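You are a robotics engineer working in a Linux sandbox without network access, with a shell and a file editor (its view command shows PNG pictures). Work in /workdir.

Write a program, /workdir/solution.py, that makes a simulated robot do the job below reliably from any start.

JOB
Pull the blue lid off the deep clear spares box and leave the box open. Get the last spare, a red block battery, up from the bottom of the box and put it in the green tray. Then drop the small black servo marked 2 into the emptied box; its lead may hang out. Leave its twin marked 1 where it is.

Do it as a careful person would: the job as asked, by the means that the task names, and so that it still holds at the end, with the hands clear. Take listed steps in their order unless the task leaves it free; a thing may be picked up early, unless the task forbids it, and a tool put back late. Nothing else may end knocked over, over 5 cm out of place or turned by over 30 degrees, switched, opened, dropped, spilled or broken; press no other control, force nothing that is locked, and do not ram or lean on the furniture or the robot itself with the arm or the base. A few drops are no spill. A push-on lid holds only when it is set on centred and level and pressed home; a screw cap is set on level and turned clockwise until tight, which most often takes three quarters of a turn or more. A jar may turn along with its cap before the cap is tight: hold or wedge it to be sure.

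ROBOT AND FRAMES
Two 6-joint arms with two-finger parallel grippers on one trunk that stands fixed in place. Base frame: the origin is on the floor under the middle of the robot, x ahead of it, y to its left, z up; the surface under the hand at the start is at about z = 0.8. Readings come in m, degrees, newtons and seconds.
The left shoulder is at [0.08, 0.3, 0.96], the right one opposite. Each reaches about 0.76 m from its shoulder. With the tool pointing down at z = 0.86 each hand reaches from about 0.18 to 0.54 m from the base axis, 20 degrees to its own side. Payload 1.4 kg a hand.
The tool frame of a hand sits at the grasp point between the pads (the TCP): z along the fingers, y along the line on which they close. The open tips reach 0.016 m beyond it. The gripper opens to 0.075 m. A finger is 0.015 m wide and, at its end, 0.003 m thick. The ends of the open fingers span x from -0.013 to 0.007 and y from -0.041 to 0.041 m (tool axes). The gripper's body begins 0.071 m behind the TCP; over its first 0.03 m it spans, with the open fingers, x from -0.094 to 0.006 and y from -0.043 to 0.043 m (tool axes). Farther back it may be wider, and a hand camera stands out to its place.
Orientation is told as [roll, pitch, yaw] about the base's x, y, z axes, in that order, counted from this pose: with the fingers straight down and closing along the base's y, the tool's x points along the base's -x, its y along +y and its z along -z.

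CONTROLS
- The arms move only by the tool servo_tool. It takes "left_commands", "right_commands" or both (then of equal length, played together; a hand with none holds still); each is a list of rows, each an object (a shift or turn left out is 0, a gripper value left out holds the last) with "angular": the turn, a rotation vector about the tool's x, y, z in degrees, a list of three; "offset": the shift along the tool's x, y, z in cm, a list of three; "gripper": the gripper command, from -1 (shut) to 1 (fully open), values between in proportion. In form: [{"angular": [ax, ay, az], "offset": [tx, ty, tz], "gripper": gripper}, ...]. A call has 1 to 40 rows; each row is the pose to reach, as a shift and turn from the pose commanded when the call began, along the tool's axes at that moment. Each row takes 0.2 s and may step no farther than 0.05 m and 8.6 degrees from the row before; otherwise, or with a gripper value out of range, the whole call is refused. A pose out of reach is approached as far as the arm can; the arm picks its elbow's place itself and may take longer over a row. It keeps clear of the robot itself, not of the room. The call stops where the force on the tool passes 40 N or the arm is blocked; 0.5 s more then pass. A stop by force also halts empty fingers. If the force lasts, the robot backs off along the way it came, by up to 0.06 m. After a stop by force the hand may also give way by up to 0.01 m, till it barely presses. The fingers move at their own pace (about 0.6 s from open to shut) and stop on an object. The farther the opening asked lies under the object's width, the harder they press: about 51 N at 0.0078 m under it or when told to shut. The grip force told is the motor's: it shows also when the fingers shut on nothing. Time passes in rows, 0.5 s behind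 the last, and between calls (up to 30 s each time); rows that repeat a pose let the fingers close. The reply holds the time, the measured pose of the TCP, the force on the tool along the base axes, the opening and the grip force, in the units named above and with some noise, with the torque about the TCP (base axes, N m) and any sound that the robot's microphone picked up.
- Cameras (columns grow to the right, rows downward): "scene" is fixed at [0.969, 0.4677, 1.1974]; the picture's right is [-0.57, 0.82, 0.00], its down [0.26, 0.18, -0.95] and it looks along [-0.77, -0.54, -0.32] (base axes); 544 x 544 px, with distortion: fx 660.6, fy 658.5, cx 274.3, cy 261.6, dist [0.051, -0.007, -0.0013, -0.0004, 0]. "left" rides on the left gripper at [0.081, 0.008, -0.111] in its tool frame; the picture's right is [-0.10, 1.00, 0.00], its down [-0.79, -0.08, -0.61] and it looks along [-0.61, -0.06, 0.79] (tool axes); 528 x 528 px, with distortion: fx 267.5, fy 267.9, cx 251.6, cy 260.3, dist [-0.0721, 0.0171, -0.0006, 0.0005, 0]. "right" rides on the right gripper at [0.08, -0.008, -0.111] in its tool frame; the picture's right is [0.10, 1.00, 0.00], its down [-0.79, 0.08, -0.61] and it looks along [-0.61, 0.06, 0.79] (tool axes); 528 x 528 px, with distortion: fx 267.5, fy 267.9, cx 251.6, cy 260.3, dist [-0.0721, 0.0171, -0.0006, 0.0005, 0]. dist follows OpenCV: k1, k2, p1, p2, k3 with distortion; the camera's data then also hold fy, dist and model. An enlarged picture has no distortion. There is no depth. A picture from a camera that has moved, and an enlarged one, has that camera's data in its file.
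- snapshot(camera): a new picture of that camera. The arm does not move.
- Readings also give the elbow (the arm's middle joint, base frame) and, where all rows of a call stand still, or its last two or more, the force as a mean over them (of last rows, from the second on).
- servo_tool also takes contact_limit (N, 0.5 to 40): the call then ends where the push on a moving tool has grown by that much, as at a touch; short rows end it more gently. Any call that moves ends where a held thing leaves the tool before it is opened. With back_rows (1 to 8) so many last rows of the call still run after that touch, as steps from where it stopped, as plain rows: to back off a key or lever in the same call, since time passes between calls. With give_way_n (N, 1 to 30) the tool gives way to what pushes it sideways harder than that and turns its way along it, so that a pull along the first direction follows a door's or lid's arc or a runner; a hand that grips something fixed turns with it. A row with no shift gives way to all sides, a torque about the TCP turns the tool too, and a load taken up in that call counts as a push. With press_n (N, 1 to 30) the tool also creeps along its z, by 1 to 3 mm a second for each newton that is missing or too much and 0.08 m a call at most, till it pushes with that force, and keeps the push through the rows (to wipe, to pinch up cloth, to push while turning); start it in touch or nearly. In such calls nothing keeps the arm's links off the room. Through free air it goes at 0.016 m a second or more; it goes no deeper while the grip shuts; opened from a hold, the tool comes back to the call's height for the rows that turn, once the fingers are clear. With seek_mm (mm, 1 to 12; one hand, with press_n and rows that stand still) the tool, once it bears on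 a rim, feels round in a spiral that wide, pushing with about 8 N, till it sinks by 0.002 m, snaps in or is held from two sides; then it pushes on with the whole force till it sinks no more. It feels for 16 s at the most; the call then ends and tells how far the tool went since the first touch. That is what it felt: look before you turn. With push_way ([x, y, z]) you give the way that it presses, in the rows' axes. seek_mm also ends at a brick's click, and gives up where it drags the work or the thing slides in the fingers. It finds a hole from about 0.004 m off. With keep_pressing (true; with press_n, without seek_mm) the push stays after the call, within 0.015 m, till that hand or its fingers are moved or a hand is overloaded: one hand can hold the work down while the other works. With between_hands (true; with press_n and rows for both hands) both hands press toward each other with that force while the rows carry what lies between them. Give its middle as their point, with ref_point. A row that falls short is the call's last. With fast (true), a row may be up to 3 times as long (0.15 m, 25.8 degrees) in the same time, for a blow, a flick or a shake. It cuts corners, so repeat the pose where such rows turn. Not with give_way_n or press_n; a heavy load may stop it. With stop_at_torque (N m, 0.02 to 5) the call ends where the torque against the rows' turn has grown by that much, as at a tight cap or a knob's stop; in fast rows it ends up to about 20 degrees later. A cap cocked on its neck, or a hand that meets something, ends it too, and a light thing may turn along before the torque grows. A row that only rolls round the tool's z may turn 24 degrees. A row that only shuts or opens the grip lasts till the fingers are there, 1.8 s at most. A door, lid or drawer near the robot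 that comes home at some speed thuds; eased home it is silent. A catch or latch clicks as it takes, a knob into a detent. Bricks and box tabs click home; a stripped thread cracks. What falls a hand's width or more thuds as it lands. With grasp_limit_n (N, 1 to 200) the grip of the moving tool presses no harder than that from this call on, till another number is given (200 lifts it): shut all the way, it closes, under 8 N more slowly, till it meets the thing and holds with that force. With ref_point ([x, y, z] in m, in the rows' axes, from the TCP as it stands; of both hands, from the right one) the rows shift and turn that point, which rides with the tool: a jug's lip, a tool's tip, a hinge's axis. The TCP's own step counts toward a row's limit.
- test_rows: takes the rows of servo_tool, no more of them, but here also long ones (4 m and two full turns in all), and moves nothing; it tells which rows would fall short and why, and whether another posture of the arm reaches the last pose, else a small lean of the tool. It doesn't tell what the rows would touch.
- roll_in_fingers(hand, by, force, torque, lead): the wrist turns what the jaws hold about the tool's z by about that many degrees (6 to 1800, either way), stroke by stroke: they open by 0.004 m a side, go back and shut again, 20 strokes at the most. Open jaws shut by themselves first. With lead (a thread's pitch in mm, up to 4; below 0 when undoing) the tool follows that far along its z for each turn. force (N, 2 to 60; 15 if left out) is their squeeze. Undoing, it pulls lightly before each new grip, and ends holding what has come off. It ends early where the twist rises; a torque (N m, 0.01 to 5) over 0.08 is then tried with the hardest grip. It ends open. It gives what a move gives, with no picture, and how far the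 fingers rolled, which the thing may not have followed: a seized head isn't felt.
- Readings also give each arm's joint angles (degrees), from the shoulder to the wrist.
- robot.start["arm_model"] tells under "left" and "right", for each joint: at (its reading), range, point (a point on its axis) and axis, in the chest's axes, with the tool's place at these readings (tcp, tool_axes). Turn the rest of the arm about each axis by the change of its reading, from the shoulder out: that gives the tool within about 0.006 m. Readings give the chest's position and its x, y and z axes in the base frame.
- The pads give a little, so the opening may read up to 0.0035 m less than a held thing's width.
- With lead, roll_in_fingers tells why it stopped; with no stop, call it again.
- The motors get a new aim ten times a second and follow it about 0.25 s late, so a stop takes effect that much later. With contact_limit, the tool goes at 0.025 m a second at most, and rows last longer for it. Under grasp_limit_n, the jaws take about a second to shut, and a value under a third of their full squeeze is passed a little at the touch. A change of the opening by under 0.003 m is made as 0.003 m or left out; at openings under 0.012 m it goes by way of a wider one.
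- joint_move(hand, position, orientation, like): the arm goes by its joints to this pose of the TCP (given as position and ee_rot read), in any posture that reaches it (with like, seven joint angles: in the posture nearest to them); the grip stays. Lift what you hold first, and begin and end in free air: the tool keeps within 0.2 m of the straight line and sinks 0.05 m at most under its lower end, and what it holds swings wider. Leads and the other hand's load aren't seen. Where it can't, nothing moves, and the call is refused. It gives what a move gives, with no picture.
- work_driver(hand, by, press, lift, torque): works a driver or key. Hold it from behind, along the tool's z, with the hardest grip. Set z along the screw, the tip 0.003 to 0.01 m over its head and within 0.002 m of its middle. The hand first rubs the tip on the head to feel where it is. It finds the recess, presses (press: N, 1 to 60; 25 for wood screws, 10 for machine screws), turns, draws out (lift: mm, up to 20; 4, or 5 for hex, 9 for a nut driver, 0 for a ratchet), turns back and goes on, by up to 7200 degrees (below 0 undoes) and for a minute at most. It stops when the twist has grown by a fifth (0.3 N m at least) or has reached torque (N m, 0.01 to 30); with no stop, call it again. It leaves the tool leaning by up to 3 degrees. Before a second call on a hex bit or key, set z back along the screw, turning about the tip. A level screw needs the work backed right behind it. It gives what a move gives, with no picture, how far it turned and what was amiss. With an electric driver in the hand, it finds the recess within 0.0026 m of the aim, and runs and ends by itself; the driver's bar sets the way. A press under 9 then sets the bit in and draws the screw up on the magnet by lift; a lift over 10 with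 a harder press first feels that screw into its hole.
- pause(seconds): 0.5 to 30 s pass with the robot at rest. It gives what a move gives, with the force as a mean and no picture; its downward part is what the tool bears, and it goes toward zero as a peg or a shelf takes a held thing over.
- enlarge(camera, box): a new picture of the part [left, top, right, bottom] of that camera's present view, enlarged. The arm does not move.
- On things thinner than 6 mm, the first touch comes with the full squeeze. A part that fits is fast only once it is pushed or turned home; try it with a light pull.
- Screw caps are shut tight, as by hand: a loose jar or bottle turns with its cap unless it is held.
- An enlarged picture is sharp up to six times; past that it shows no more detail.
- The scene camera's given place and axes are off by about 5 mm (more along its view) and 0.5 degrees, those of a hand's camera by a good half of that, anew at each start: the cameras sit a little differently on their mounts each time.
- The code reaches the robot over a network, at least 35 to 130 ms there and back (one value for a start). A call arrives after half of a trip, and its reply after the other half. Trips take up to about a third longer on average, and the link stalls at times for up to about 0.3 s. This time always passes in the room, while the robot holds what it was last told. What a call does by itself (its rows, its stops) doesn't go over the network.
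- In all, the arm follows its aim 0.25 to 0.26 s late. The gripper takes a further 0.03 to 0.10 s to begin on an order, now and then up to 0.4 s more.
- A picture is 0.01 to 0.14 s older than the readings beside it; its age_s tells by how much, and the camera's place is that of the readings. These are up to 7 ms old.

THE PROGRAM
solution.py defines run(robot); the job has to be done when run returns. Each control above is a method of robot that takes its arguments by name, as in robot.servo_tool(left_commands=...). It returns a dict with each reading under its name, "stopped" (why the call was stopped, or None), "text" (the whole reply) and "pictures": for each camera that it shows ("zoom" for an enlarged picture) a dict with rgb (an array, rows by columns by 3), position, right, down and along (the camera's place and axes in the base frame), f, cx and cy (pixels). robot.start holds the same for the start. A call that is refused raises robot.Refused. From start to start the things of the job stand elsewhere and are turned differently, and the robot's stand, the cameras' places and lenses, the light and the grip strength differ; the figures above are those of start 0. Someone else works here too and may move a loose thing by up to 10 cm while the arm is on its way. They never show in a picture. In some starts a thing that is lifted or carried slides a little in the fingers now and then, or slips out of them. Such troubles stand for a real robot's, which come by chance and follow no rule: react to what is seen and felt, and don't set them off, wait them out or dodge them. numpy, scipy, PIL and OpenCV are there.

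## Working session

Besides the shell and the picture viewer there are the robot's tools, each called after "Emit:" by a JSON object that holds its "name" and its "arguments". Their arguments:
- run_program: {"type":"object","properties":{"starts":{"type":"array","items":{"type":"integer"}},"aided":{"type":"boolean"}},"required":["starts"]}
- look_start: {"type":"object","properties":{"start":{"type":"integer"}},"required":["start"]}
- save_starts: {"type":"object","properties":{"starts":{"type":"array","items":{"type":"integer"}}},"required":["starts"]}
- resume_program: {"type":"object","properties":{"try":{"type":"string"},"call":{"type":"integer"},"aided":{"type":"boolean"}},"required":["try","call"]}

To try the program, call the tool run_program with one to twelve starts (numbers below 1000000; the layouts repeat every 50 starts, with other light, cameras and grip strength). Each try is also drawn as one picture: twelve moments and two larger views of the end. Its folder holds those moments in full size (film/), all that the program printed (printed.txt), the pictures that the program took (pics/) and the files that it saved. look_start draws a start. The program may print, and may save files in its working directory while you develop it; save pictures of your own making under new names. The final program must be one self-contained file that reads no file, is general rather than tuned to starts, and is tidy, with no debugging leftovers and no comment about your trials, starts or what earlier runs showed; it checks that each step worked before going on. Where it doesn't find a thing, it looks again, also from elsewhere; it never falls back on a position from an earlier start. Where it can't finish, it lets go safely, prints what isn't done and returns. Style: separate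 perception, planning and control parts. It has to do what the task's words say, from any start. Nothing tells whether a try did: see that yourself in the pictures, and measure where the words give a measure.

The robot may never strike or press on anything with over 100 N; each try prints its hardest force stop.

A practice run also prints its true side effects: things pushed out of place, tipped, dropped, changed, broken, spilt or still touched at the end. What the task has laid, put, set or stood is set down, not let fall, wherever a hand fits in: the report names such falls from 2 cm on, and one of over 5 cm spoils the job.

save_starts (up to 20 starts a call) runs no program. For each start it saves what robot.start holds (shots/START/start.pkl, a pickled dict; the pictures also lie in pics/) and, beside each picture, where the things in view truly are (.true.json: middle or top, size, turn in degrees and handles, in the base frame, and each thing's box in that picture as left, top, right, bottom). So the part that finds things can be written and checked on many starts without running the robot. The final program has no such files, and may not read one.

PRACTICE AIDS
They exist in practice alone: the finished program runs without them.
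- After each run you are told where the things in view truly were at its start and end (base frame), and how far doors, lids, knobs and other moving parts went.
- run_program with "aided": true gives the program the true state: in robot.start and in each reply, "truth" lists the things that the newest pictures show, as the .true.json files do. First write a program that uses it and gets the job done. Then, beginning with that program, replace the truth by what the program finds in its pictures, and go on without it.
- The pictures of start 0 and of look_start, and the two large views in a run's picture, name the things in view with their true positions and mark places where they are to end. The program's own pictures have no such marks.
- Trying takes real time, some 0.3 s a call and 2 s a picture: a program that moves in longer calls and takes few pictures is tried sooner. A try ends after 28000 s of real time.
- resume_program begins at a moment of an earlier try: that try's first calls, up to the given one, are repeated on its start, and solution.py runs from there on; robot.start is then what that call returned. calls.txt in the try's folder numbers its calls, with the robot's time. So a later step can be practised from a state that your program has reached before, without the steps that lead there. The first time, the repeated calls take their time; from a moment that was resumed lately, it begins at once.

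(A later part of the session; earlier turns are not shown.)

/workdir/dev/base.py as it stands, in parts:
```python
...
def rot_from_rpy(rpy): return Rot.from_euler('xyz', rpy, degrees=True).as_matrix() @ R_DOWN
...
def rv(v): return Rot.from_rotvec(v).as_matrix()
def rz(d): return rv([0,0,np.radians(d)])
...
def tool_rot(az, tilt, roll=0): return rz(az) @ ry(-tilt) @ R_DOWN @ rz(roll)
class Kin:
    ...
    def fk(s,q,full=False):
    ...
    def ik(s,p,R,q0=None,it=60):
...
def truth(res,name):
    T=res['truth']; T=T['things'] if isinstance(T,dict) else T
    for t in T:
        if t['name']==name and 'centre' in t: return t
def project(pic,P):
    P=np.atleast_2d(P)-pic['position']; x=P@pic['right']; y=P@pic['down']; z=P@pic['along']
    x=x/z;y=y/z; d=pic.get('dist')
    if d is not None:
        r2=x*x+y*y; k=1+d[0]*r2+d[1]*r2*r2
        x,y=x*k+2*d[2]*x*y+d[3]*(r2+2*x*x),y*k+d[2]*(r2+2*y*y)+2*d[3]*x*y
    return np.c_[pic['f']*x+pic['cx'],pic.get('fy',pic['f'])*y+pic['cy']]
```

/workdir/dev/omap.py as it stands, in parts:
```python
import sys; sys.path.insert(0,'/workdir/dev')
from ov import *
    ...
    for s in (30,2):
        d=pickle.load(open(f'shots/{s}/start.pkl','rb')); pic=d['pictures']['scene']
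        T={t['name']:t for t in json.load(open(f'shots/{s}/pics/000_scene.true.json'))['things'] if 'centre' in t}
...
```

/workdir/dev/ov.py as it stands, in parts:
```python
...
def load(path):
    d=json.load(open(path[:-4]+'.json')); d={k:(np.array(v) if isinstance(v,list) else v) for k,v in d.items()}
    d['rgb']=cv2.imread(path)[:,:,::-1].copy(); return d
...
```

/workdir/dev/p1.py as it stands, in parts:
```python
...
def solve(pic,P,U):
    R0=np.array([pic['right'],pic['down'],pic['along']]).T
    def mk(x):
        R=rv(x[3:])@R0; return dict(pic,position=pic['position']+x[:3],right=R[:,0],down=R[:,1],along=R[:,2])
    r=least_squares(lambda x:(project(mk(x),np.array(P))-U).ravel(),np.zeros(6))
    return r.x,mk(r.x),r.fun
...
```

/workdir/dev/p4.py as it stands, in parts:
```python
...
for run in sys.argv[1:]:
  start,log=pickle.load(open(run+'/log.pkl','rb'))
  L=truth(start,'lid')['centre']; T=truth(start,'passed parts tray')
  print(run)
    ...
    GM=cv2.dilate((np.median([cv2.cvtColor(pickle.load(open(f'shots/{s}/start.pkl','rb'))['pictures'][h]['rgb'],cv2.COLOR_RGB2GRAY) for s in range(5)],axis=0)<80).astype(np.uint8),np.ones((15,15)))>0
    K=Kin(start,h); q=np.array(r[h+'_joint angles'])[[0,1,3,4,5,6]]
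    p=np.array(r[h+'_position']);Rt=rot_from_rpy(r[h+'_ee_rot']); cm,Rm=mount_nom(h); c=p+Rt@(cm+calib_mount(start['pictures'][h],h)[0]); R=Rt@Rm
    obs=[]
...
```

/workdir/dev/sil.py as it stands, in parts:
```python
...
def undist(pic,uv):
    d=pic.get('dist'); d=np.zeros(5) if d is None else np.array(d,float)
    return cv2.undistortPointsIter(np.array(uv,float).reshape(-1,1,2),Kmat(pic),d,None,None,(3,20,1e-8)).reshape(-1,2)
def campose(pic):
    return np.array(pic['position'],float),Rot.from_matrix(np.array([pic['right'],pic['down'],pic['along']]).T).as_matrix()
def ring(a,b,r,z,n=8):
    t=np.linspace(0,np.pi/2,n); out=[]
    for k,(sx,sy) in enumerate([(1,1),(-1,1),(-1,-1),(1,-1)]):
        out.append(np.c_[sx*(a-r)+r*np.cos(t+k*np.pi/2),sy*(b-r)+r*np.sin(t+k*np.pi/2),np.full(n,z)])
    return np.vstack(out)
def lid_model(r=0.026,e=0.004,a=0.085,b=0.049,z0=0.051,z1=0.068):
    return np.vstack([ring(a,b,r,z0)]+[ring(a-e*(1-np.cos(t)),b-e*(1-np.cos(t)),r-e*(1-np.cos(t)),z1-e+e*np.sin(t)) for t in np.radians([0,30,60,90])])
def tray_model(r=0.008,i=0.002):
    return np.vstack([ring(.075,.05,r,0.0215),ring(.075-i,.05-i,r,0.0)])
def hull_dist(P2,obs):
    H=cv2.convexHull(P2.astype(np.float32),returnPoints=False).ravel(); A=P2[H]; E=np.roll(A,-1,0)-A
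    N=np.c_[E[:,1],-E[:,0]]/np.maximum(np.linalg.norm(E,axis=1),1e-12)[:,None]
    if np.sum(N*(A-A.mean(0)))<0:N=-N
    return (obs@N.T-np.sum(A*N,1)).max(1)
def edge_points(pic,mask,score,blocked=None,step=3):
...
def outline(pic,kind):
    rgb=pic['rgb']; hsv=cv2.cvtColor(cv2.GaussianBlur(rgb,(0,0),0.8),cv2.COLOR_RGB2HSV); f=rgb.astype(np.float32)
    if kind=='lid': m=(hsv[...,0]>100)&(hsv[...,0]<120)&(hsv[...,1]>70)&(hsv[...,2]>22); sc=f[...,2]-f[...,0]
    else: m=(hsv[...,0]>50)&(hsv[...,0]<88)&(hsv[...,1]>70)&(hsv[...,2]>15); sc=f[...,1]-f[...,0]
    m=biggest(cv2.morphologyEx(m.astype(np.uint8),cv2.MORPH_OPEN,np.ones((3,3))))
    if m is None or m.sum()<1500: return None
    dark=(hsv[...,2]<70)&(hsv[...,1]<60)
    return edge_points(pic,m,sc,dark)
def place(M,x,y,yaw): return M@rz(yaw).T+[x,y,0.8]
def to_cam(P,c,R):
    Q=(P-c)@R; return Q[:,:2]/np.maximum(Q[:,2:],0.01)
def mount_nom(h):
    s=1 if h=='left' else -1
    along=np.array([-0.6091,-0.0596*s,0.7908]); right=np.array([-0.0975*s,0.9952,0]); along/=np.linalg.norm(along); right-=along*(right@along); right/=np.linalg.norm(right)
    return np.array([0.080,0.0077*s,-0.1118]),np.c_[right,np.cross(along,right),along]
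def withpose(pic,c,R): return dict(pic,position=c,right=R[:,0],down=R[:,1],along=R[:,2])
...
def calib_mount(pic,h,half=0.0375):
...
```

```bash
cd /workdir; cat > dev/p9.py <<'EOF'
import sys; sys.path.insert(0,'/workdir/dev')
from omap import *
def pb_model(): return np.vstack([ring(.07-i,.034-i,.016-i,z) for i,z in [(0.003,0),(0,0.004),(0,0.010),(0.003,0.014)]])
GMs={h:cv2.dilate((np.median([cv2.cvtColor(pickle.load(open(f'shots/{s}/start.pkl','rb'))['pictures'][h]['rgb'],cv2.COLOR_RGB2GRAY) for s in range(5)],axis=0)<80).astype(np.uint8),np.ones((15,15)))>0 for h in('left','right')}
def pb_outline(pic,u,GM):
    rgb=pic['rgb']; hsv=cv2.cvtColor(cv2.GaussianBlur(rgb,(0,0),0.8),cv2.COLOR_RGB2HSV)
    m=cv2.morphologyEx((hsv[...,2]<55).astype(np.uint8),cv2.MORPH_OPEN,np.ones((5,5)))
    m[GM]=0
    n,l,st,cen=cv2.connectedComponentsWithStats(m)
    ok=[i for i in range(1,n) if st[i,4]>1500 and np.linalg.norm(cen[i]-u)<130]
    if not ok: return None
    i=min(ok,key=lambda i:np.linalg.norm(cen[i]-u)); m=np.zeros_like(m)
    cv2.fillConvexPoly(m,cv2.convexHull(np.argwhere(l==i)[:,::-1].astype(np.int32)),1)
    return edge_points(pic,m,-rgb[...,0].astype(np.float32),GM)
def gtorque(K,q):
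    p,R,P,A=K.fk(q,True); coms=[((P[1]+P[2])/2,1.4,1),((P[2]+P[3])/2,1.0,2),(P[4],0.45,3),(P[5],0.4,4),(p+R@[-0.044,0,-0.09],0.7,5)]
    return np.array([sum(np.cross(c-P[j],[0,0,-9.81*m])@A[j] for c,m,l in coms if l>=j) for j in range(6)])
for run in sys.argv[1:]:
  start,log=pickle.load(open(run+'/log.pkl','rb'))
  if run.endswith('start0'): log+= [('left',r,pl) for tag,r,pl,ps,tr in pickle.load(open('runs/006_start0/log.pkl','rb'))]
  L=truth(start,'lid')['centre']; T=truth(start,'passed parts tray')
  for hand in('right','left'):
    K=Kin(start,hand); cm,Rm=mount_nom(hand); cm=cm+calib_mount(start['pictures'][hand],hand)[0]; D=[]
    for h,r,pic in log:
        if h!=hand: continue
        q=np.array(r[h+'_joint angles'])[[0,1,3,4,5,6]]; c,R=campose(pic); obs=[]
        for kind,M in [('lid',place(lid_model(.03,.003),L[0],L[1],90)),('tray',place(tray_model(),*T['centre'][:2],T['yaw']))]:
            o=outline(pic,kind)
            if o is not None and len(o)>20 and np.linalg.norm(project(pic,M.mean(0))[0]-o.mean(0))<200: obs.append((kind,M,undist(pic,o)))
        M=place(pb_model(),L[0]+.181,L[1]+.237,-84); o=pb_outline(pic,project(pic,M.mean(0))[0],GMs[h]) if (M.mean(0)-c)@R[:,2]>0.08 else None
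        if o is not None and len(o)>50: obs.append(('pb',M,undist(pic,o)))
        q=K.ik(np.array(r[h+'_position']),rot_from_rpy(r[h+'_ee_rot']),q)[0]
        if obs: D.append((q,obs,gtorque(K,q)))
    if len(D)<3: continue
    def res(x,ws,wg):
        out=[x[6:12]*wg,x[:6]/10,x[12:15]/0.3]
        for i,(q,obs,g) in enumerate(D):
            e=x[15+6*i:21+6*i]; p,R=K.fk(q+x[:6]+x[6:12]*g+e); out.append(e/ws)
            for k,M,o in obs: out.append(hull_dist(to_cam(M,p+R@cm,R@Rm@rv(np.radians(x[12:15]))),o)*267*0.3)
        return np.concatenate(out)
    x=np.zeros(15+6*len(D))
    for wg in (100,1):
        x=least_squares(res,x,args=(.3,wg),loss='soft_l1',f_scale=1,max_nfev=25).x
        print(run,hand,'offs',x[:6].round(2),'compl',x[6:12].round(2),'mountrot',x[12:15].round(2))
    for i,(q,obs,g) in enumerate(D):
        e=x[15+6*i:21+6*i]; q1=q+x[:6]+x[6:12]*g; print('  ',q.round(0),e.round(2),'mm',((K.fk(q1+e)[0]-K.fk(q1)[0])*1000).round(1),'tot',((K.fk(q1+e)[0]-K.fk(q)[0])*1000).round(0),[k for k,_,_ in obs])
EOF
time python3 dev/p9.py runs/007_start0 runs/007_start13
```

```text
runs/007_start0 right offs [ 0.39 -2.1   2.42 -1.9   1.24  5.9 ] compl [-0.  0.  0.  0.  0. -0.] mountrot [-0.12  0.08  0.01]
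runs/007_start0 right offs [ 0.43 -3.82 -0.86 -1.99  1.29  5.93] compl [ 0.    0.2   0.61 -0.05  0.27 -0.  ] mountrot [-0.12  0.07  0.01]
   [ 26.  -3. 103.  61.  92.   6.] [ 0.2  -0.03 -0.02  0.08  0.07 -0.16] mm [-0.6  0.5  0.2] tot [-5.  2.  1.] ['lid', 'tray']
   [ 25.  14.  87.  70.  86. -25.] [ 0.1  -0.08  0.    0.15  0.01 -0.  ] mm [-0.8  0.2  0.4] tot [-6.  1.  2.] ['lid', 'tray', 'pb']
   [ 32.  23.  77.  79.  90. -58.] [-0.01  0.21  0.05 -0.05 -0.08  0.37] mm [-0.3  0.2 -1.5] tot [-5. -1.  1.] ['lid', 'tray']
   [17. 21. 82. 78. 90. 77.] [ 0.05  0.06  0.02 -0.04 -0.06 -0.02] mm [-0.1  0.5 -0.4] tot [2. 1. 1.] ['lid']
   [ 2. 18. 96. 69. 71. 81.] [-0.15 -0.09 -0.12 -0.03  0.09 -0.09] mm [ 0.9 -1.1  0.8] tot [ 2. -1.  1.] ['lid']
   [38. 30. 74. 51. 89. -2.] [-0.06 -0.19  0.02  0.05  0.05  0.04] mm [ 0.2 -0.7  1.3] tot [-5.  1.  2.] ['tray', 'pb']
   [41. 23. 96. 28. 96.  9.] [-0.11  0.13  0.03 -0.15 -0.09 -0.03] mm [ 0.6 -0.3 -0.9] tot [-5.  0.  1.] ['tray', 'pb']
runs/007_start0 left offs [ 0.82  3.28 -4.19  5.7   4.    1.09] compl [-0. -0.  0.  0.  0.  0.] mountrot [ 0.45  0.07 -0.32]
runs/007_start0 left offs [ 0.97  4.5  -6.07  5.04  4.39  1.42] compl [-0.   -0.11  0.34  1.19  0.51  0.  ] mountrot [ 0.13 -0.02 -0.21]
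   [ 26.  14.  89.  69.  85. -33.] [ 0.06  0.08  0.05  0.   -0.11  0.03] mm [-0.5 -0.5 -0.7] tot [-2.  8. -1.] ['tray']
   [25. 28. 73. 79. 90. 45.] [ 0.21  0.05  0.02 -0.02 -0.16 -0.08] mm [-0.9 -1.5 -0.3] tot [-2.  6. -4.] ['tray']
   [ 34.  26.  77.  78.  90. -66.] [-0.12  0.43  0.08  0.12  0.06  0.21] mm [-0.4  1.3 -2.7] tot [-0.  9. -1.] ['tray', 'pb']
   [55. 38. 53. 64. 92.  5.] [-0.87  0.12  0.23  0.3   0.29 -0.63] mm [ 5.8  6.7 -2.2] tot [  2.  18. -13.] ['lid']
   [24. 49. 47. 65. 91.  4.] [-0.1  -0.12 -0.21 -0.29 -0.14  0.28] mm [ 2.  -0.6  2. ] tot [-8.  7. -8.] ['pb']
   [24. 32. 80. 39. 92.  4.] [ 0.04 -1.98  0.54  0.69 -0.06  0.34] mm [-3.6  0.9 12.2] tot [-11.   8.   0.] ['pb']
   [ 21.  40.  64.  52.  82. -17.] [ 0.25 -0.48 -0.27 -0.07  0.34 -0.88] mm [ 1.6 -1.2  5.4] tot [-8.  6. -6.] ['pb']
   [ 27.  41.  61.  55. 101.  25.] [-0.09 -1.05  0.02  0.25 -0.65  0.65] mm [-0.9 -1.3  8.1] tot [-9.  6. -2.] ['pb']
   [22. 38. 54. 81. 90.  2.] [-0.05 -0.38 -0.41 -0.17 -0.25  0.29] mm [ 1.6 -1.3  4. ] tot [-4.  6. -0.] ['lid', 'tray', 'pb']
   [21. 50. 40. 77. 90.  1.] [ 0.18  2.   -0.03 -2.25  0.6   1.17] mm [  8.   -3.8 -15.8] tot [ -2.   4. -23.] ['tray', 'pb']
   [20. 59. 31. 70. 90.  0.] [ 0.24 -0.65  0.06  1.37  0.39 -0.1 ] mm [-5.4  1.1  5. ] tot [-18.   9.  -6.] ['pb']
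   [21. 60. 33. 58. 90. -0.] [-0.16  0.18  0.04 -0.05 -0.08 -0.64] mm [ 0.5  1.7 -1.8] tot [-13.   9. -16.] ['pb']
   [21. 41. 74. 21. 89. -1.] [-0.15  0.31 -0.28 -0.82  0.12 -0.15] mm [4.4 0.4 0.5] tot [ -5.   6. -20.] ['pb']
   [21. 59. 33. 58. 89. -1.] [-0.09  0.34  0.38  0.29 -0.04 -0.36] mm [-2.2  2.  -5.6] tot [-16.   9. -21.] ['pb']
   [20. 52. 36. 76. 90.  0.] [ 0.25  0.09 -0.1  -0.33 -0.1  -0.03] mm [ 0.7 -2.9 -0.2] tot [-10.   5.  -9.] ['pb']
runs/007_start13 right offs [ 0.6  -1.64  1.96 -1.74  0.77 -0.44] compl [ 0.  0.  0. -0.  0. -0.] mountrot [-0.15  0.09  0.  ]
runs/007_start13 right offs [ 0.62 -3.22  0.68 -1.72  0.81 -0.42] compl [ 0.    0.15  0.26 -0.3   0.31 -0.  ] mountrot [-0.09  0.12  0.  ]
   [30. 12. 86. 63. 93. 10.] [ 0.21 -0.05  0.01  0.05  0.03  0.09] mm [-0.9  1.   0.2] tot [-3.  1.  3.] ['lid', 'tray']
   [ 28.  30.  64.  76.  87. -21.] [ 0.19  0.   -0.01  0.02  0.05  0.31] mm [-0.8  1.2  0. ] tot [-2.  3.  3.] ['lid', 'tray']
   [ 9. 30. 80. 71. 71. 88.] [-0.04 -0.01 -0.04 -0.04  0.06  0.01] mm [ 0.5 -0.4  0.2] tot [-3.  1.  2.] ['lid', 'tray']
   [36. 48. 45. 63. 88. -3.] [-0.11 -0.16  0.09  0.16  0.1  -0.16] mm [ 0.1 -1.7  0.7] tot [-1.  1.  4.] ['tray', 'pb']
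   [39. 35. 77. 33. 95.  7.] [-0.26  0.29 -0.05 -0.2  -0.35 -0.22] mm [ 1.5 -0.6 -1.9] tot [-1.  1.  2.] ['tray', 'pb']
runs/007_start13 left offs [ 0.04  1.47 -2.29  3.8   2.21  1.76] compl [-0. -0. -0.  0.  0.  0.] mountrot [0.24 0.27 0.02]
runs/007_start13 left offs [ 0.05  6.75 -4.31  3.91  2.25  1.77] compl [-0.   -0.43  0.19  0.65  0.46  0.  ] mountrot [0.13 0.25 0.03]
   [ 23.  28.  68.  76.  84. -36.] [-0.08 -0.05 -0.15 -0.17 -0.17  0.17] mm [ 1.1 -0.5  0.8] tot [-2.  7. -2.] ['lid', 'tray']
   [47. 36. 56. 63. 89. -3.] [-0.44  0.15  0.13  0.11  0.29 -0.57] mm [ 3.   4.  -1.9] tot [ 1. 13. -6.] ['lid']
   [17. 38. 69. 43. 88. -3.] [ 0.21  0.04 -0.1  -0.19  0.08 -0.2 ] mm [ 0.7 -1.8  0.4] tot [-4.  5. -4.] ['tray', 'pb']
   [ 14.  52.  43.  63.  79. -24.] [ 0.26  0.2   0.03 -0.09  0.19 -0.  ] mm [-0.3 -1.8 -1.8] tot [-8.  5. -2.] ['tray', 'pb']
   [20. 50. 46. 60. 98. 18.] [-0.04 -1.01  0.08  1.29 -1.58  1.02] mm [-6.  -3.1  7.1] tot [-12.   4.   8.] ['pb']
real	0m18.643s
user	0m27.693s
sys	0m0.158s
```

```bash
cd /workdir; cat > dev/core.py <<'EOF'
LID=lid_model(.03,.003); TRAY=tray_model()
class Belief:
    def __init__(s):
        s.x=np.zeros(0); s.P=np.zeros((0,0)); s.ix={}
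    def set(s,name,mean,sd):
        n=len(mean)
        if name not in s.ix:
            s.ix[name]=np.arange(len(s.x),len(s.x)+n); s.x=np.r_[s.x,np.zeros(n)]; s.P=np.pad(s.P,(0,n))
        i=s.ix[name]; s.x[i]=mean; s.P[i,:]=0; s.P[:,i]=0; s.P[np.ix_(i,i)]=np.diag(np.square(sd)) if np.ndim(sd)==1 else sd
    def __getitem__(s,n): return s.x[s.ix[n]].copy()
    def fade(s,name,keep,sd):
        i=s.ix[name]; s.x[i]*=keep; s.P[i,:]*=keep; s.P[:,i]*=keep; s.P[i,i]+=(1-keep**2)*np.square(sd)
    def update(s,names,fn,commit=True):
        i=np.concatenate([s.ix[n] for n in names]); cuts=np.cumsum([len(s.ix[n]) for n in names])[:-1]
        m=s.x[i]; S=s.P[np.ix_(i,i)]; L=np.linalg.cholesky(S+1e-14*np.eye(len(i))); u=np.zeros(len(i))
        f=lambda u:fn(*np.split(m+L@u,cuts))
        for scale in(30,8,3,1.2,0.8,0.8,0.8):
            r=f(u); J=np.array([(f(u+1e-3*e)-r)/1e-3 for e in np.eye(len(u))]).T
            w=1/(1+(r/scale)**2)*min(1,14/len(r))/0.4**2*(0.8/scale)
            H=J.T@(J*w[:,None])+np.eye(len(u)); u=u-np.linalg.solve(H,J.T@(w*r)+u)
        r=f(u); K=s.P[:,i]@np.linalg.inv(S+1e-14*np.eye(len(i)))
        if commit: s.x=s.x+K@(L@u); s.P=s.P+K@(L@np.linalg.inv(H)@L.T-S)@K.T
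        return np.median(np.abs(r)),float(u@u)
SLACK=np.array([.25,.25,.25,.25,.25,.25])
class Arm:
    def __init__(s,rig,h):
        s.rig=rig; s.h=h; s.kin=Kin(rig.robot.start,h); s.cm,s.Rm=mount_nom(h); s.cm=s.cm+calib_mount(rig.robot.start['pictures'][h],h)[0]
        C=np.diag(np.square([1.0,1.0,1.2,1.2,2.0,4.0])); v=np.array([0,3.0,-4,4,0,0]); C+=np.outer(v,v)
        rig.b.set(h,np.zeros(6),C); rig.b.set(h+'_e',np.zeros(6),SLACK); s.qlook=s.q; s.cmd=s.read; s.bias=np.zeros(6)
    @property
    def read(s): L=s.rig.last; return np.array(L[s.h+'_position']),rot_from_rpy(L[s.h+'_ee_rot'])
    @property
    def q(s):
        q=np.array(s.rig.last[s.h+'_joint angles'])[[0,1,3,4,5,6]]; p,R=s.read; pc,Rc,P,A=s.kin.fk(q,True)
        J=np.radians(np.cross(A,pc-P).T); return q+J.T@np.linalg.solve(J@J.T+4e-6*np.eye(3),p-pc)
    @property
    def off(s): return s.rig.b[s.h]+s.rig.b[s.h+'_e']
    @property
    def pose(s): return s.kin.fk(s.q+s.off)
    def cam(s,q): p,R=s.kin.fk(q); return p+R@s.cm,R@s.Rm
    def truepic(s,pic): return withpose(pic,*s.cam(s.q+s.off))
    def rows(s,p,R,step,ang,hold,grip,n=None):
        p0,R0=s.pose; w=Rot.from_matrix(R0.T@R).as_rotvec(); q=s.q+s.off
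        n=n or int(max(1,np.ceil(np.linalg.norm(p-p0)/step),np.ceil(np.degrees(np.linalg.norm(w))/ang)))
        pc,Rc=s.cmd; b0=s.kin.ik(pc,Rc,s.q)[0]-s.q; rows=[]; 
        for i in range(1,n+1):
            q,e=s.kin.ik(p0+(p-p0)*i/n,R0@rv(w*i/n),q)
            pr,Rr=s.kin.fk(q-s.off+(b0+(s.bias-b0)*i/n))
            rows.append({'offset':(Rc.T@(pr-pc)*100).tolist(),'angular':Rot.from_matrix(Rc.T@Rr).as_rotvec(degrees=True).tolist()})
            if grip is not None: rows[-1]['gripper']=grip
        if e>1e-3: print('  unreachable',e,q)
        return rows+[rows[-1]]*hold,(pr,Rr),q
    def go(s,p=None,R=None,step=0.03,ang=6,hold=0,grip=None,fix=0,tol=0.0012,keep=False,quiet=False,**kw):
        p=s.pose[0] if p is None else np.array(p,float); R=s.pose[1] if R is None else R
        if not keep: s.bias=np.zeros(6)
        for k in range(fix+1):
            rows,cmd,qg=s.rows(p,R,step,ang,hold,grip)
            s.rig.last=s.rig.robot.servo_tool(**{s.h+'_commands':rows},**kw)
            s.cmd=s.read if s.rig.last['stopped'] else cmd
            if not quiet: s.show(p,R)
            if s.rig.last['stopped'] or np.linalg.norm(s.pose[0]-p)<tol: break
            if k<fix: s.bias=np.clip(s.bias+0.8*(qg-s.off-s.q),-3,3)
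        return s.rig.last
    def shift(s,d,n=None,hold=0,grip=None,rot=(0,0,0),**kw):
        pc,Rc=s.cmd; d=np.array(d,float); n=n or int(max(1,np.ceil(np.linalg.norm(d)/0.01))); w=Rc.T@np.array(rot,float)
        rows=[{'offset':(Rc.T@d*100*min(i,n)/n).tolist(),'angular':(w*min(i,n)/n).tolist()} for i in range(1,n+hold+1)]
        if grip is not None:
            for r in rows:r['gripper']=grip
        s.rig.last=s.rig.robot.servo_tool(**{s.h+'_commands':rows},**kw)
        s.cmd=s.read if s.rig.last['stopped'] else (pc+d,Rc@rv(np.radians(w))); s.show()
    def grip(s,g,**kw): s.shift([0,0,0],n=1,hold=3,grip=g,**kw)
    def show(s,p=None,R=None):
        pm,Rm=s.pose; L=s.rig.last; h=s.h
        e='' if p is None else f"e={np.round((pm-p)*1000,1)}{np.round(Rot.from_matrix(Rm@R.T).as_rotvec(degrees=True),1)}"
        snd=[l for l in L['text'].split('\n') if 'sound' in l or 'hear' in l]
        print(f"{L['time']:.1f} {h[0]} {pm} {e} F={L[h+'_force']} op={L[h+'_opening']} gf={L[h+'_gripper_force']} q={s.q.round(0)} {L['stopped'] or ''} {snd or ''}")
    def snap(s): return s.rig.robot.snapshot(camera=s.h)['pictures'][s.h]
    def look(s,kinds=('lid','tray'),commit=True):
        s.rig.last=s.rig.robot.pause(seconds=0.5); pic=s.snap(); b=s.rig.b; q=s.q
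        b.fade(s.h+'_e',np.exp(-np.linalg.norm(q-s.qlook)/60)*0.9,SLACK); s.qlook=q
        for kind in kinds:
            o=outline(pic,kind); M={'lid':LID,'tray':TRAY}[kind]
            if o is None or len(o)<25: continue
            o=undist(pic,o)
            if kind not in b.ix: s.rig.first(kind,o,*s.cam(q+s.off))
            r=b.update([s.h,s.h+'_e',kind],lambda d,e,y:hull_dist(to_cam(place(M,*y),*s.cam(q+d+e)),o)*267,commit)
            print('  look',s.h,kind,len(o),np.round(r,2),b[kind],b[s.h].round(1),b[s.h+'_e'].round(2))
        return pic
class Rig:
    def __init__(s,robot):
        s.robot=robot; s.last=robot.start; s.b=Belief(); s.b.set('scene',np.zeros(6),np.array([.005]*3+[.008]*3))
        s.L=Arm(s,'left'); s.R=Arm(s,'right')
    def first(s,kind,o,c,R):
        d=np.c_[o,np.ones(len(o))]@R.T; z={'lid':.86,'tray':.812}[kind]; P=c+d*((z-c[2])/d[:,2])[:,None]
        (x,y),(w,h),a=cv2.minAreaRect(P[:,:2].astype(np.float32)); s.b.set(kind,[x,y,a if w>h else a+90],np.array([.05,.05,30]))
    def scene(s,pic=None,kinds=('lid','tray')):
        pic=pic or s.robot.start['pictures']['scene']; c,R=campose(pic)
        for kind in kinds:
            o=undist(pic,outline(pic,kind)); M={'lid':LID,'tray':TRAY}[kind]
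            if kind not in s.b.ix: s.first(kind,o,c,R)
            r=s.b.update(['scene',kind],lambda d,y:hull_dist(to_cam(place(M,*y),c+d[:3],rv(d[3:])@R),o)*pic['f'])
            print('  scene',kind,np.round(r,2),s.b[kind])
    def zoom(s,P,half=0.13):
        sc=s.robot.start['pictures']['scene']; u,w=project(sc,np.array(P))[0]; k=int(half*sc['f']/np.linalg.norm(P-sc['position']))
        l=int(np.clip(u-k,0,544-2*k)); t=int(np.clip(w-k,0,544-2*k)); return s.robot.enlarge(camera='scene',box=[l,t,l+2*k,t+2*k])['pictures']['zoom']
def aim(tgt,az,tilt,dist,roll=0):
    R=tool_rot(az,tilt,roll); d=R@(np.array([-0.61,0,0.79])+0.35*np.array([0.79,0,0.61])); d/=np.linalg.norm(d)
    return np.array(tgt)-d*dist-R@[0.081,0,-0.111],R
def g_of(w): return float(np.clip(w/0.0375-1,-1,1))
EOF
cat > dev/e5.py <<'EOF'
def run(robot):
    g=Rig(robot); g.scene(); A=g.R
    x,y,_=g.b['lid']
    A.go([0.36,-0.30,0.96],tool_rot(0,5)); A.go(*aim([x,y,.86],20,10,.25)); A.look()
    A.go(*aim([x,y-0.03,.86],80,0,.22)); A.look()
    x,y,yaw=g.b['lid']; yaw-=90; F=rz(yaw); C=np.array([x,y,0])
    print(yaw)
    # rim pinch from above on the near long side
    R=tool_rot(90+yaw,0); P=C+F@[-0.042,-0.02,0]
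    A.go(P+[0,0,0.915],R,grip=g_of(0.04),fix=2); A.look()
    x,y,_=g.b['lid']; P=np.array([x,y,0])+F@[-0.042,-0.02,0]
    A.go(P+[0,0,0.89],R,fix=2,keep=True); A.snap()
    A.shift([0,0,-0.03],n=10,contact_limit=6); A.snap(); g.zoom(np.array([x,y,0.85]))
    A.grip(-1); A.snap()
    A.shift([0,0,0.04],n=10); A.snap(); g.zoom(np.array([x,y,0.85]))
    A.shift([0,0,-0.035],n=10); A.grip(0.3); A.shift([0,0,0.05])
EOF
cat dev/base.py dev/sil.py dev/core.py dev/e5.py > solution.py
```

```text
(no output)
```

Emit:
{"name": "run_program", "arguments": {"starts": [0], "aided": true}}

```text
start 0: the program ran to its end; ended at 27 s after 26 calls; force stops 0; side effects: none; picture: runs/009_start0/film.png
truly, at the start (base frame, m): spares box middle [0.38, -0.15, 0.83], turned -90.0 degrees; block battery middle [0.38, -0.18, 0.828], turned -90.0 degrees; passed parts tray top [0.386, 0.12, 0.803], turned 52.0 degrees; number two micro servo middle [0.635, 0.048, 0.806], turned -39.0 degrees; lid middle [0.38, -0.15, 0.859], turned -90.0 degrees; brass standoff middle [0.547, 0.333, 0.802], turned -50.0 degrees; wire offcut middle [0.55, -0.361, 0.801], turned -80.0 degrees; passed parts tray middle [0.386, 0.12, 0.811], turned 52.0 degrees; small nylon gear middle [0.58, 0.27, 0.804], turned -90.0 degrees; wire offcut middle [0.585, -0.381, 0.801], turned -30.0 degrees; splitter board middle [0.565, -0.175, 0.804], turned -102.0 degrees; splitter board middle [0.64, -0.25, 0.804], turned -82.0 degrees; power bank middle [0.561, 0.087, 0.807], turned -84.0 degrees; big speed controller middle [0.635, 0.129, 0.805], turned -63.0 degrees; motor wire middle [0.621, 0.089, 0.803]; capacitor wire middle [0.636, 0.106, 0.803]
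truly, at the end (base frame, m): spares box middle [0.376, -0.152, 0.83], turned -89.0 degrees; block battery middle [0.375, -0.182, 0.828], turned -91.0 degrees; passed parts tray top [0.386, 0.12, 0.803], turned 52.0 degrees; number two micro servo middle [0.635, 0.048, 0.806], turned -39.0 degrees; lid middle [0.376, -0.152, 0.859], turned -89.0 degrees; brass standoff middle [0.547, 0.333, 0.802], turned -50.0 degrees; passed parts tray middle [0.386, 0.12, 0.811], turned 52.0 degrees; small nylon gear middle [0.58, 0.27, 0.804], turned -90.0 degrees; splitter board middle [0.565, -0.175, 0.804], turned -102.0 degrees; power bank middle [0.561, 0.087, 0.807], turned -84.0 degrees; cable tie middle [0.566, -0.035, 0.802], turned 91.0 degrees; big speed controller middle [0.635, 0.129, 0.805], turned -63.0 degrees; motor wire middle [0.621, 0.089, 0.803]; capacitor wire middle [0.636, 0.106, 0.803]; battery pack middle [0.585, 0.55, 0.829], turned -80.0 degrees; motor wire middle [0.627, 0.091, 0.804]
 -0.9, 0.7] op=0.0749 gf=0.0 q=[ 0. 12. 96. 67. 90.  0.]  
3.0 r [ 0.3507 -0.1668  0.9855] e=[-0.8 -0.4  0.8][ 0.3 -0.3  0.1] F=[-4.2, -1.9, -1.5] op=0.0749 gf=0.1 q=[24. 10. 91. 68. 91.  4.]  
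  look right lid 160 [0.08 7.1 ] [ 0.3788 -0.1577 90.4134] [-0.6 -3.7  4.  -2.5  1.   4.6] [-0.04 -0.06  0.02  0.05  0.01  0.02]
  look right tray 96 [0.21 1.28] [ 0.382   0.1144 52.8761] [-0.7 -3.8  4.1 -2.5  0.7  4.2] [-0.04 -0.06  0.02  0.05  0.01  0.02]
7.2 r [ 0.3705 -0.1791  0.9587] e=[-1.6 -0.9  1. ][ 0.5 -0.4 -0.7] F=[-4.9, -3.1, -1.8] op=0.0749 gf=0.0 q=[ 28.  22.  84.  76.  89. -56.]  
  look right lid 180 [0.08 2.63] [ 0.3802 -0.157  90.7164] [-0.8 -3.2  3.6 -2.5  0.7  4. ] [-0.1   0.16  0.08 -0.06  0.04  0.02]
  look right tray 45 [0.24 2.72] [ 0.3832  0.116  52.7095] [-0.7 -3.   3.4 -2.2  0.7  4.4] [-0.07  0.2   0.06 -0.07  0.05  0.11]
0.48094272719980324
9.5 r [ 0.3382 -0.1766  0.913 ] e=[ 1.2  0.  -2. ][ 0.   0.4 -0.4] F=[5.2, 2.9, 1.3] op=0.0399 gf=0.2 q=[ 32.  16. 101.  64.  89. -64.]  
10.4 r [ 0.3366 -0.1768  0.9136] e=[-0.5 -0.2 -1.4][-0.3  0.3 -0.2] F=[4.3, 2.2, 0.3] op=0.0399 gf=0.0 q=[ 32.  16. 102.  64.  89. -64.]  
11.2 r [ 0.3373 -0.1771  0.9151] e=[ 0.3 -0.5  0.1][ 0.1 -0.1 -0.1] F=[6.4, 3.5, 0.8] op=0.0399 gf=0.1 q=[ 32.  16. 102.  64.  89. -64.]  
  look right lid 191 [0.1  0.81] [ 0.3787 -0.1554 90.4424] [-0.5 -3.1  3.5 -2.3  0.8  4.7] [-0.06  0.06  0.03 -0.02  0.11  0.08]
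13.3 r [ 0.3378 -0.1751  0.8976] e=[1.  0.7 7.6][ 0.6 -1.3  0.2] F=[0.6, -0.6, 3.2] op=0.0399 gf=0.0 q=[ 32.  16. 106.  59.  89. -64.]  
14.2 r [ 0.3363 -0.1759  0.8903] e=[-0.5 -0.2  0.3][-0.   0.1  0. ] F=[-1.3, -1.1, -0.2] op=0.0399 gf=0.1 q=[ 32.  17. 105.  59.  89. -64.]  
16.2 r [ 0.3362 -0.1762  0.8813]  F=[-2.1, -0.6, 0.2] op=0.0399 gf=0.0 q=[ 32.  18. 107.  57.  89. -64.] stopped in row 6 (right hand): the force on the tool changed by as much as was asked; the commanded pose now lies on the row's line, as far along as the tool got 
18.1 r [ 0.336  -0.1762  0.8816]  F=[-1.8, -1.2, 0.4] op=0.0106 gf=51.2 q=[ 32.  18. 107.  57.  89. -64.]  
20.9 r [ 0.3332 -0.1785  0.9118]  F=[0.2, 0.0, -3.3] op=0.0106 gf=50.6 q=[ 32.  17. 101.  66.  89. -64.]  
23.8 r [ 0.3347 -0.1768  0.8874]  F=[0.3, -0.3, -0.9] op=0.0106 gf=51.4 q=[ 32.  18. 106.  59.  89. -64.]  
25.4 r [ 0.3346 -0.1767  0.8875]  F=[-1.1, -0.8, 0.6] op=0.0486 gf=0.0 q=[ 32.  18. 106.  59.  89. -64.]  
27.1 r [ 0.3356 -0.1778  0.9289]  F=[-0.7, 0.3, -3.2] op=0.0486 gf=0.0 q=[ 32.  16.  98.  69.  89. -64.]
```

```bash
cd /workdir; ls runs; ls runs/009_start0 runs/009_start0/pics; cat dev/base.py
```

```text
004_start2
005_start0
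006_start0
007_start0
007_start13
007_start2
008_start0
009_start0
runs/009_start0:
calls.txt
film
film.png
pics
printed.txt
solution.py

runs/009_start0/pics:
000_left.json
000_left.png
000_right.json
000_right.png
000_scene.json
000_scene.png
004_right.json
004_right.png
008_right.json
008_right.png
014_right.json
014_right.png
017_right.json
017_right.png
019_right.json
019_right.png
020_zoom.json
020_zoom.png
023_right.json
023_right.png
025_right.json
025_right.png
026_zoom.json
026_zoom.png
import numpy as np, cv2, json, pickle
from scipy.spatial.transform import Rotation as Rot
from scipy.optimize import least_squares
R_DOWN = np.diag([-1.0, 1.0, -1.0])
np.set_printoptions(precision=4, suppress=True, linewidth=160)
def rot_from_rpy(rpy): return Rot.from_euler('xyz', rpy, degrees=True).as_matrix() @ R_DOWN
def rpy_from_rot(R): return Rot.from_matrix(R @ R_DOWN).as_euler('xyz', degrees=True)
def rv(v): return Rot.from_rotvec(v).as_matrix()
def rz(d): return rv([0,0,np.radians(d)])
def ry(d): return rv([0,np.radians(d),0])
def rx(d): return rv([np.radians(d),0,0])
def tool_rot(az, tilt, roll=0): return rz(az) @ ry(-tilt) @ R_DOWN @ rz(roll)
class Kin:
    def __init__(s, start, hand):
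        m = start['arm_model'][hand]; c = np.array(start['chest position'])
        s.idx=[0,1,3,4,5,6]
        s.at=np.array(m['at'])[s.idx]; s.rng=np.array(m['range'])[s.idx]
        s.pt=np.array(m['point'])[s.idx]+c; s.ax=np.array(m['axis'])[s.idx]
        s.ax/=np.linalg.norm(s.ax,axis=1)[:,None]
        s.p0=np.array(m['tcp'])+c; s.R0=Rot.from_matrix(np.array(m['tool_axes']).T).as_matrix()
    def fk(s,q,full=False):
        R=np.eye(3); t=np.zeros(3); P=[];A=[]
        for i in range(6):
            P.append(R@s.pt[i]+t); A.append(R@s.ax[i])
            a=np.radians(q[i]-s.at[i]); k=s.ax[i]
            K=np.array([[0,-k[2],k[1]],[k[2],0,-k[0]],[-k[1],k[0],0]])
            Ri=np.eye(3)+np.sin(a)*K+(1-np.cos(a))*K@K
            t=t+R@(s.pt[i]-Ri@s.pt[i]); R=R@Ri
        p=R@s.p0+t; Rt=R@s.R0
        return (p,Rt,np.array(P),np.array(A)) if full else (p,Rt)
    def ik(s,p,R,q0=None,it=60):
        q=(s.at if q0 is None else np.array(q0,float)).copy()
        lo=s.rng[:,0].copy(); hi=s.rng[:,1]; lo[2]=16
        for _ in range(it):
            pc,Rc,P,A=s.fk(q,True)
            e=np.r_[p-pc,0.2*Rot.from_matrix(R@Rc.T).as_rotvec()]
            if np.linalg.norm(e)<1e-5: break
            J=np.vstack([np.cross(A,pc-P).T,0.2*A.T])
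            dq=np.degrees(np.linalg.solve(J.T@J+1e-5*np.eye(6),J.T@e))
            dq*=min(1,15/np.abs(dq).max())
            q=np.clip(q+dq,lo,hi)
        return q,np.linalg.norm(e)
class Ctl:
    def __init__(s,robot):
        s.r=robot; s.last=robot.start; s.kin={h:Kin(robot.start,h) for h in('left','right')}
        s.cmd={h:s.pose(h) for h in ('left','right')}
    def pose(s,h): return np.array(s.last[h+'_position']),rot_from_rpy(s.last[h+'_ee_rot'])
    def q(s,h): return np.array(s.last[h+'_joint angles'])[[0,1,3,4,5,6]]
    def rows(s,h,p,R,step=0.04,ang=7.5,grip=None,hold=0,n=None):
        p0,R0=s.cmd[h]; d=R0.T@(p-p0); w=Rot.from_matrix(R0.T@R).as_rotvec(degrees=True)
        n=n or int(max(1,np.ceil(np.linalg.norm(d)/step),np.ceil(np.linalg.norm(w)/ang)))
        out=[{'offset':(d*100*min(i,n)/n).tolist(),'angular':(w*min(i,n)/n).tolist()} for i in range(1,n+1+hold)]
        if grip is not None:
            for o in out:o['gripper']=grip
        return out
    def go(s,h,p=None,R=None,step=0.04,ang=7.5,grip=None,hold=0,quiet=False,**kw):
        p=s.cmd[h][0] if p is None else np.array(p,float); R=s.cmd[h][1] if R is None else R
        s.last=s.r.servo_tool(**{h+'_commands':s.rows(h,p,R,step,ang,grip,hold)},**kw)
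        s.cmd[h]=(p,R) if not s.last['stopped'] else s.pose(h)
        if not quiet: s.show(h,p,R)
        return s.last
    def show(s,h,p=None,R=None):
        pm,Rm=s.pose(h); L=s.last
        e='' if p is None else f"err {np.round((pm-p)*1000,1)} {np.round(Rot.from_matrix(Rm@R.T).as_rotvec(degrees=True),1)}"
        print(f"t={L['time']:.1f} {h} p={pm} {e} F={L[h+'_force']} T={L[h+'_wrist_torque']} op={L[h+'_opening']} gf={L[h+'_gripper_force']} q={s.q(h)} stop={L['stopped']}")
    def jm(s,h,p,R,like=None):
        kw={} if like is None else {'like':[float(x) for x in np.insert(like,2,0)]}
        s.last=s.r.joint_move(hand=h,position=[float(x) for x in p],orientation=rpy_from_rot(R).tolist(),**kw)
        s.cmd[h]=(np.array(p,float),R); s.show(h,np.array(p),R)
def truth(res,name):
    T=res['truth']; T=T['things'] if isinstance(T,dict) else T
    for t in T:
        if t['name']==name and 'centre' in t: return t
def project(pic,P):
    P=np.atleast_2d(P)-pic['position']; x=P@pic['right']; y=P@pic['down']; z=P@pic['along']
    x=x/z;y=y/z; d=pic.get('dist')
    if d is not None:
        r2=x*x+y*y; k=1+d[0]*r2+d[1]*r2*r2
        x,y=x*k+2*d[2]*x*y+d[3]*(r2+2*x*x),y*k+d[2]*(r2+2*y*y)+2*d[3]*x*y
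    return np.c_[pic['f']*x+pic['cx'],pic.get('fy',pic['f'])*y+pic['cy']]
```

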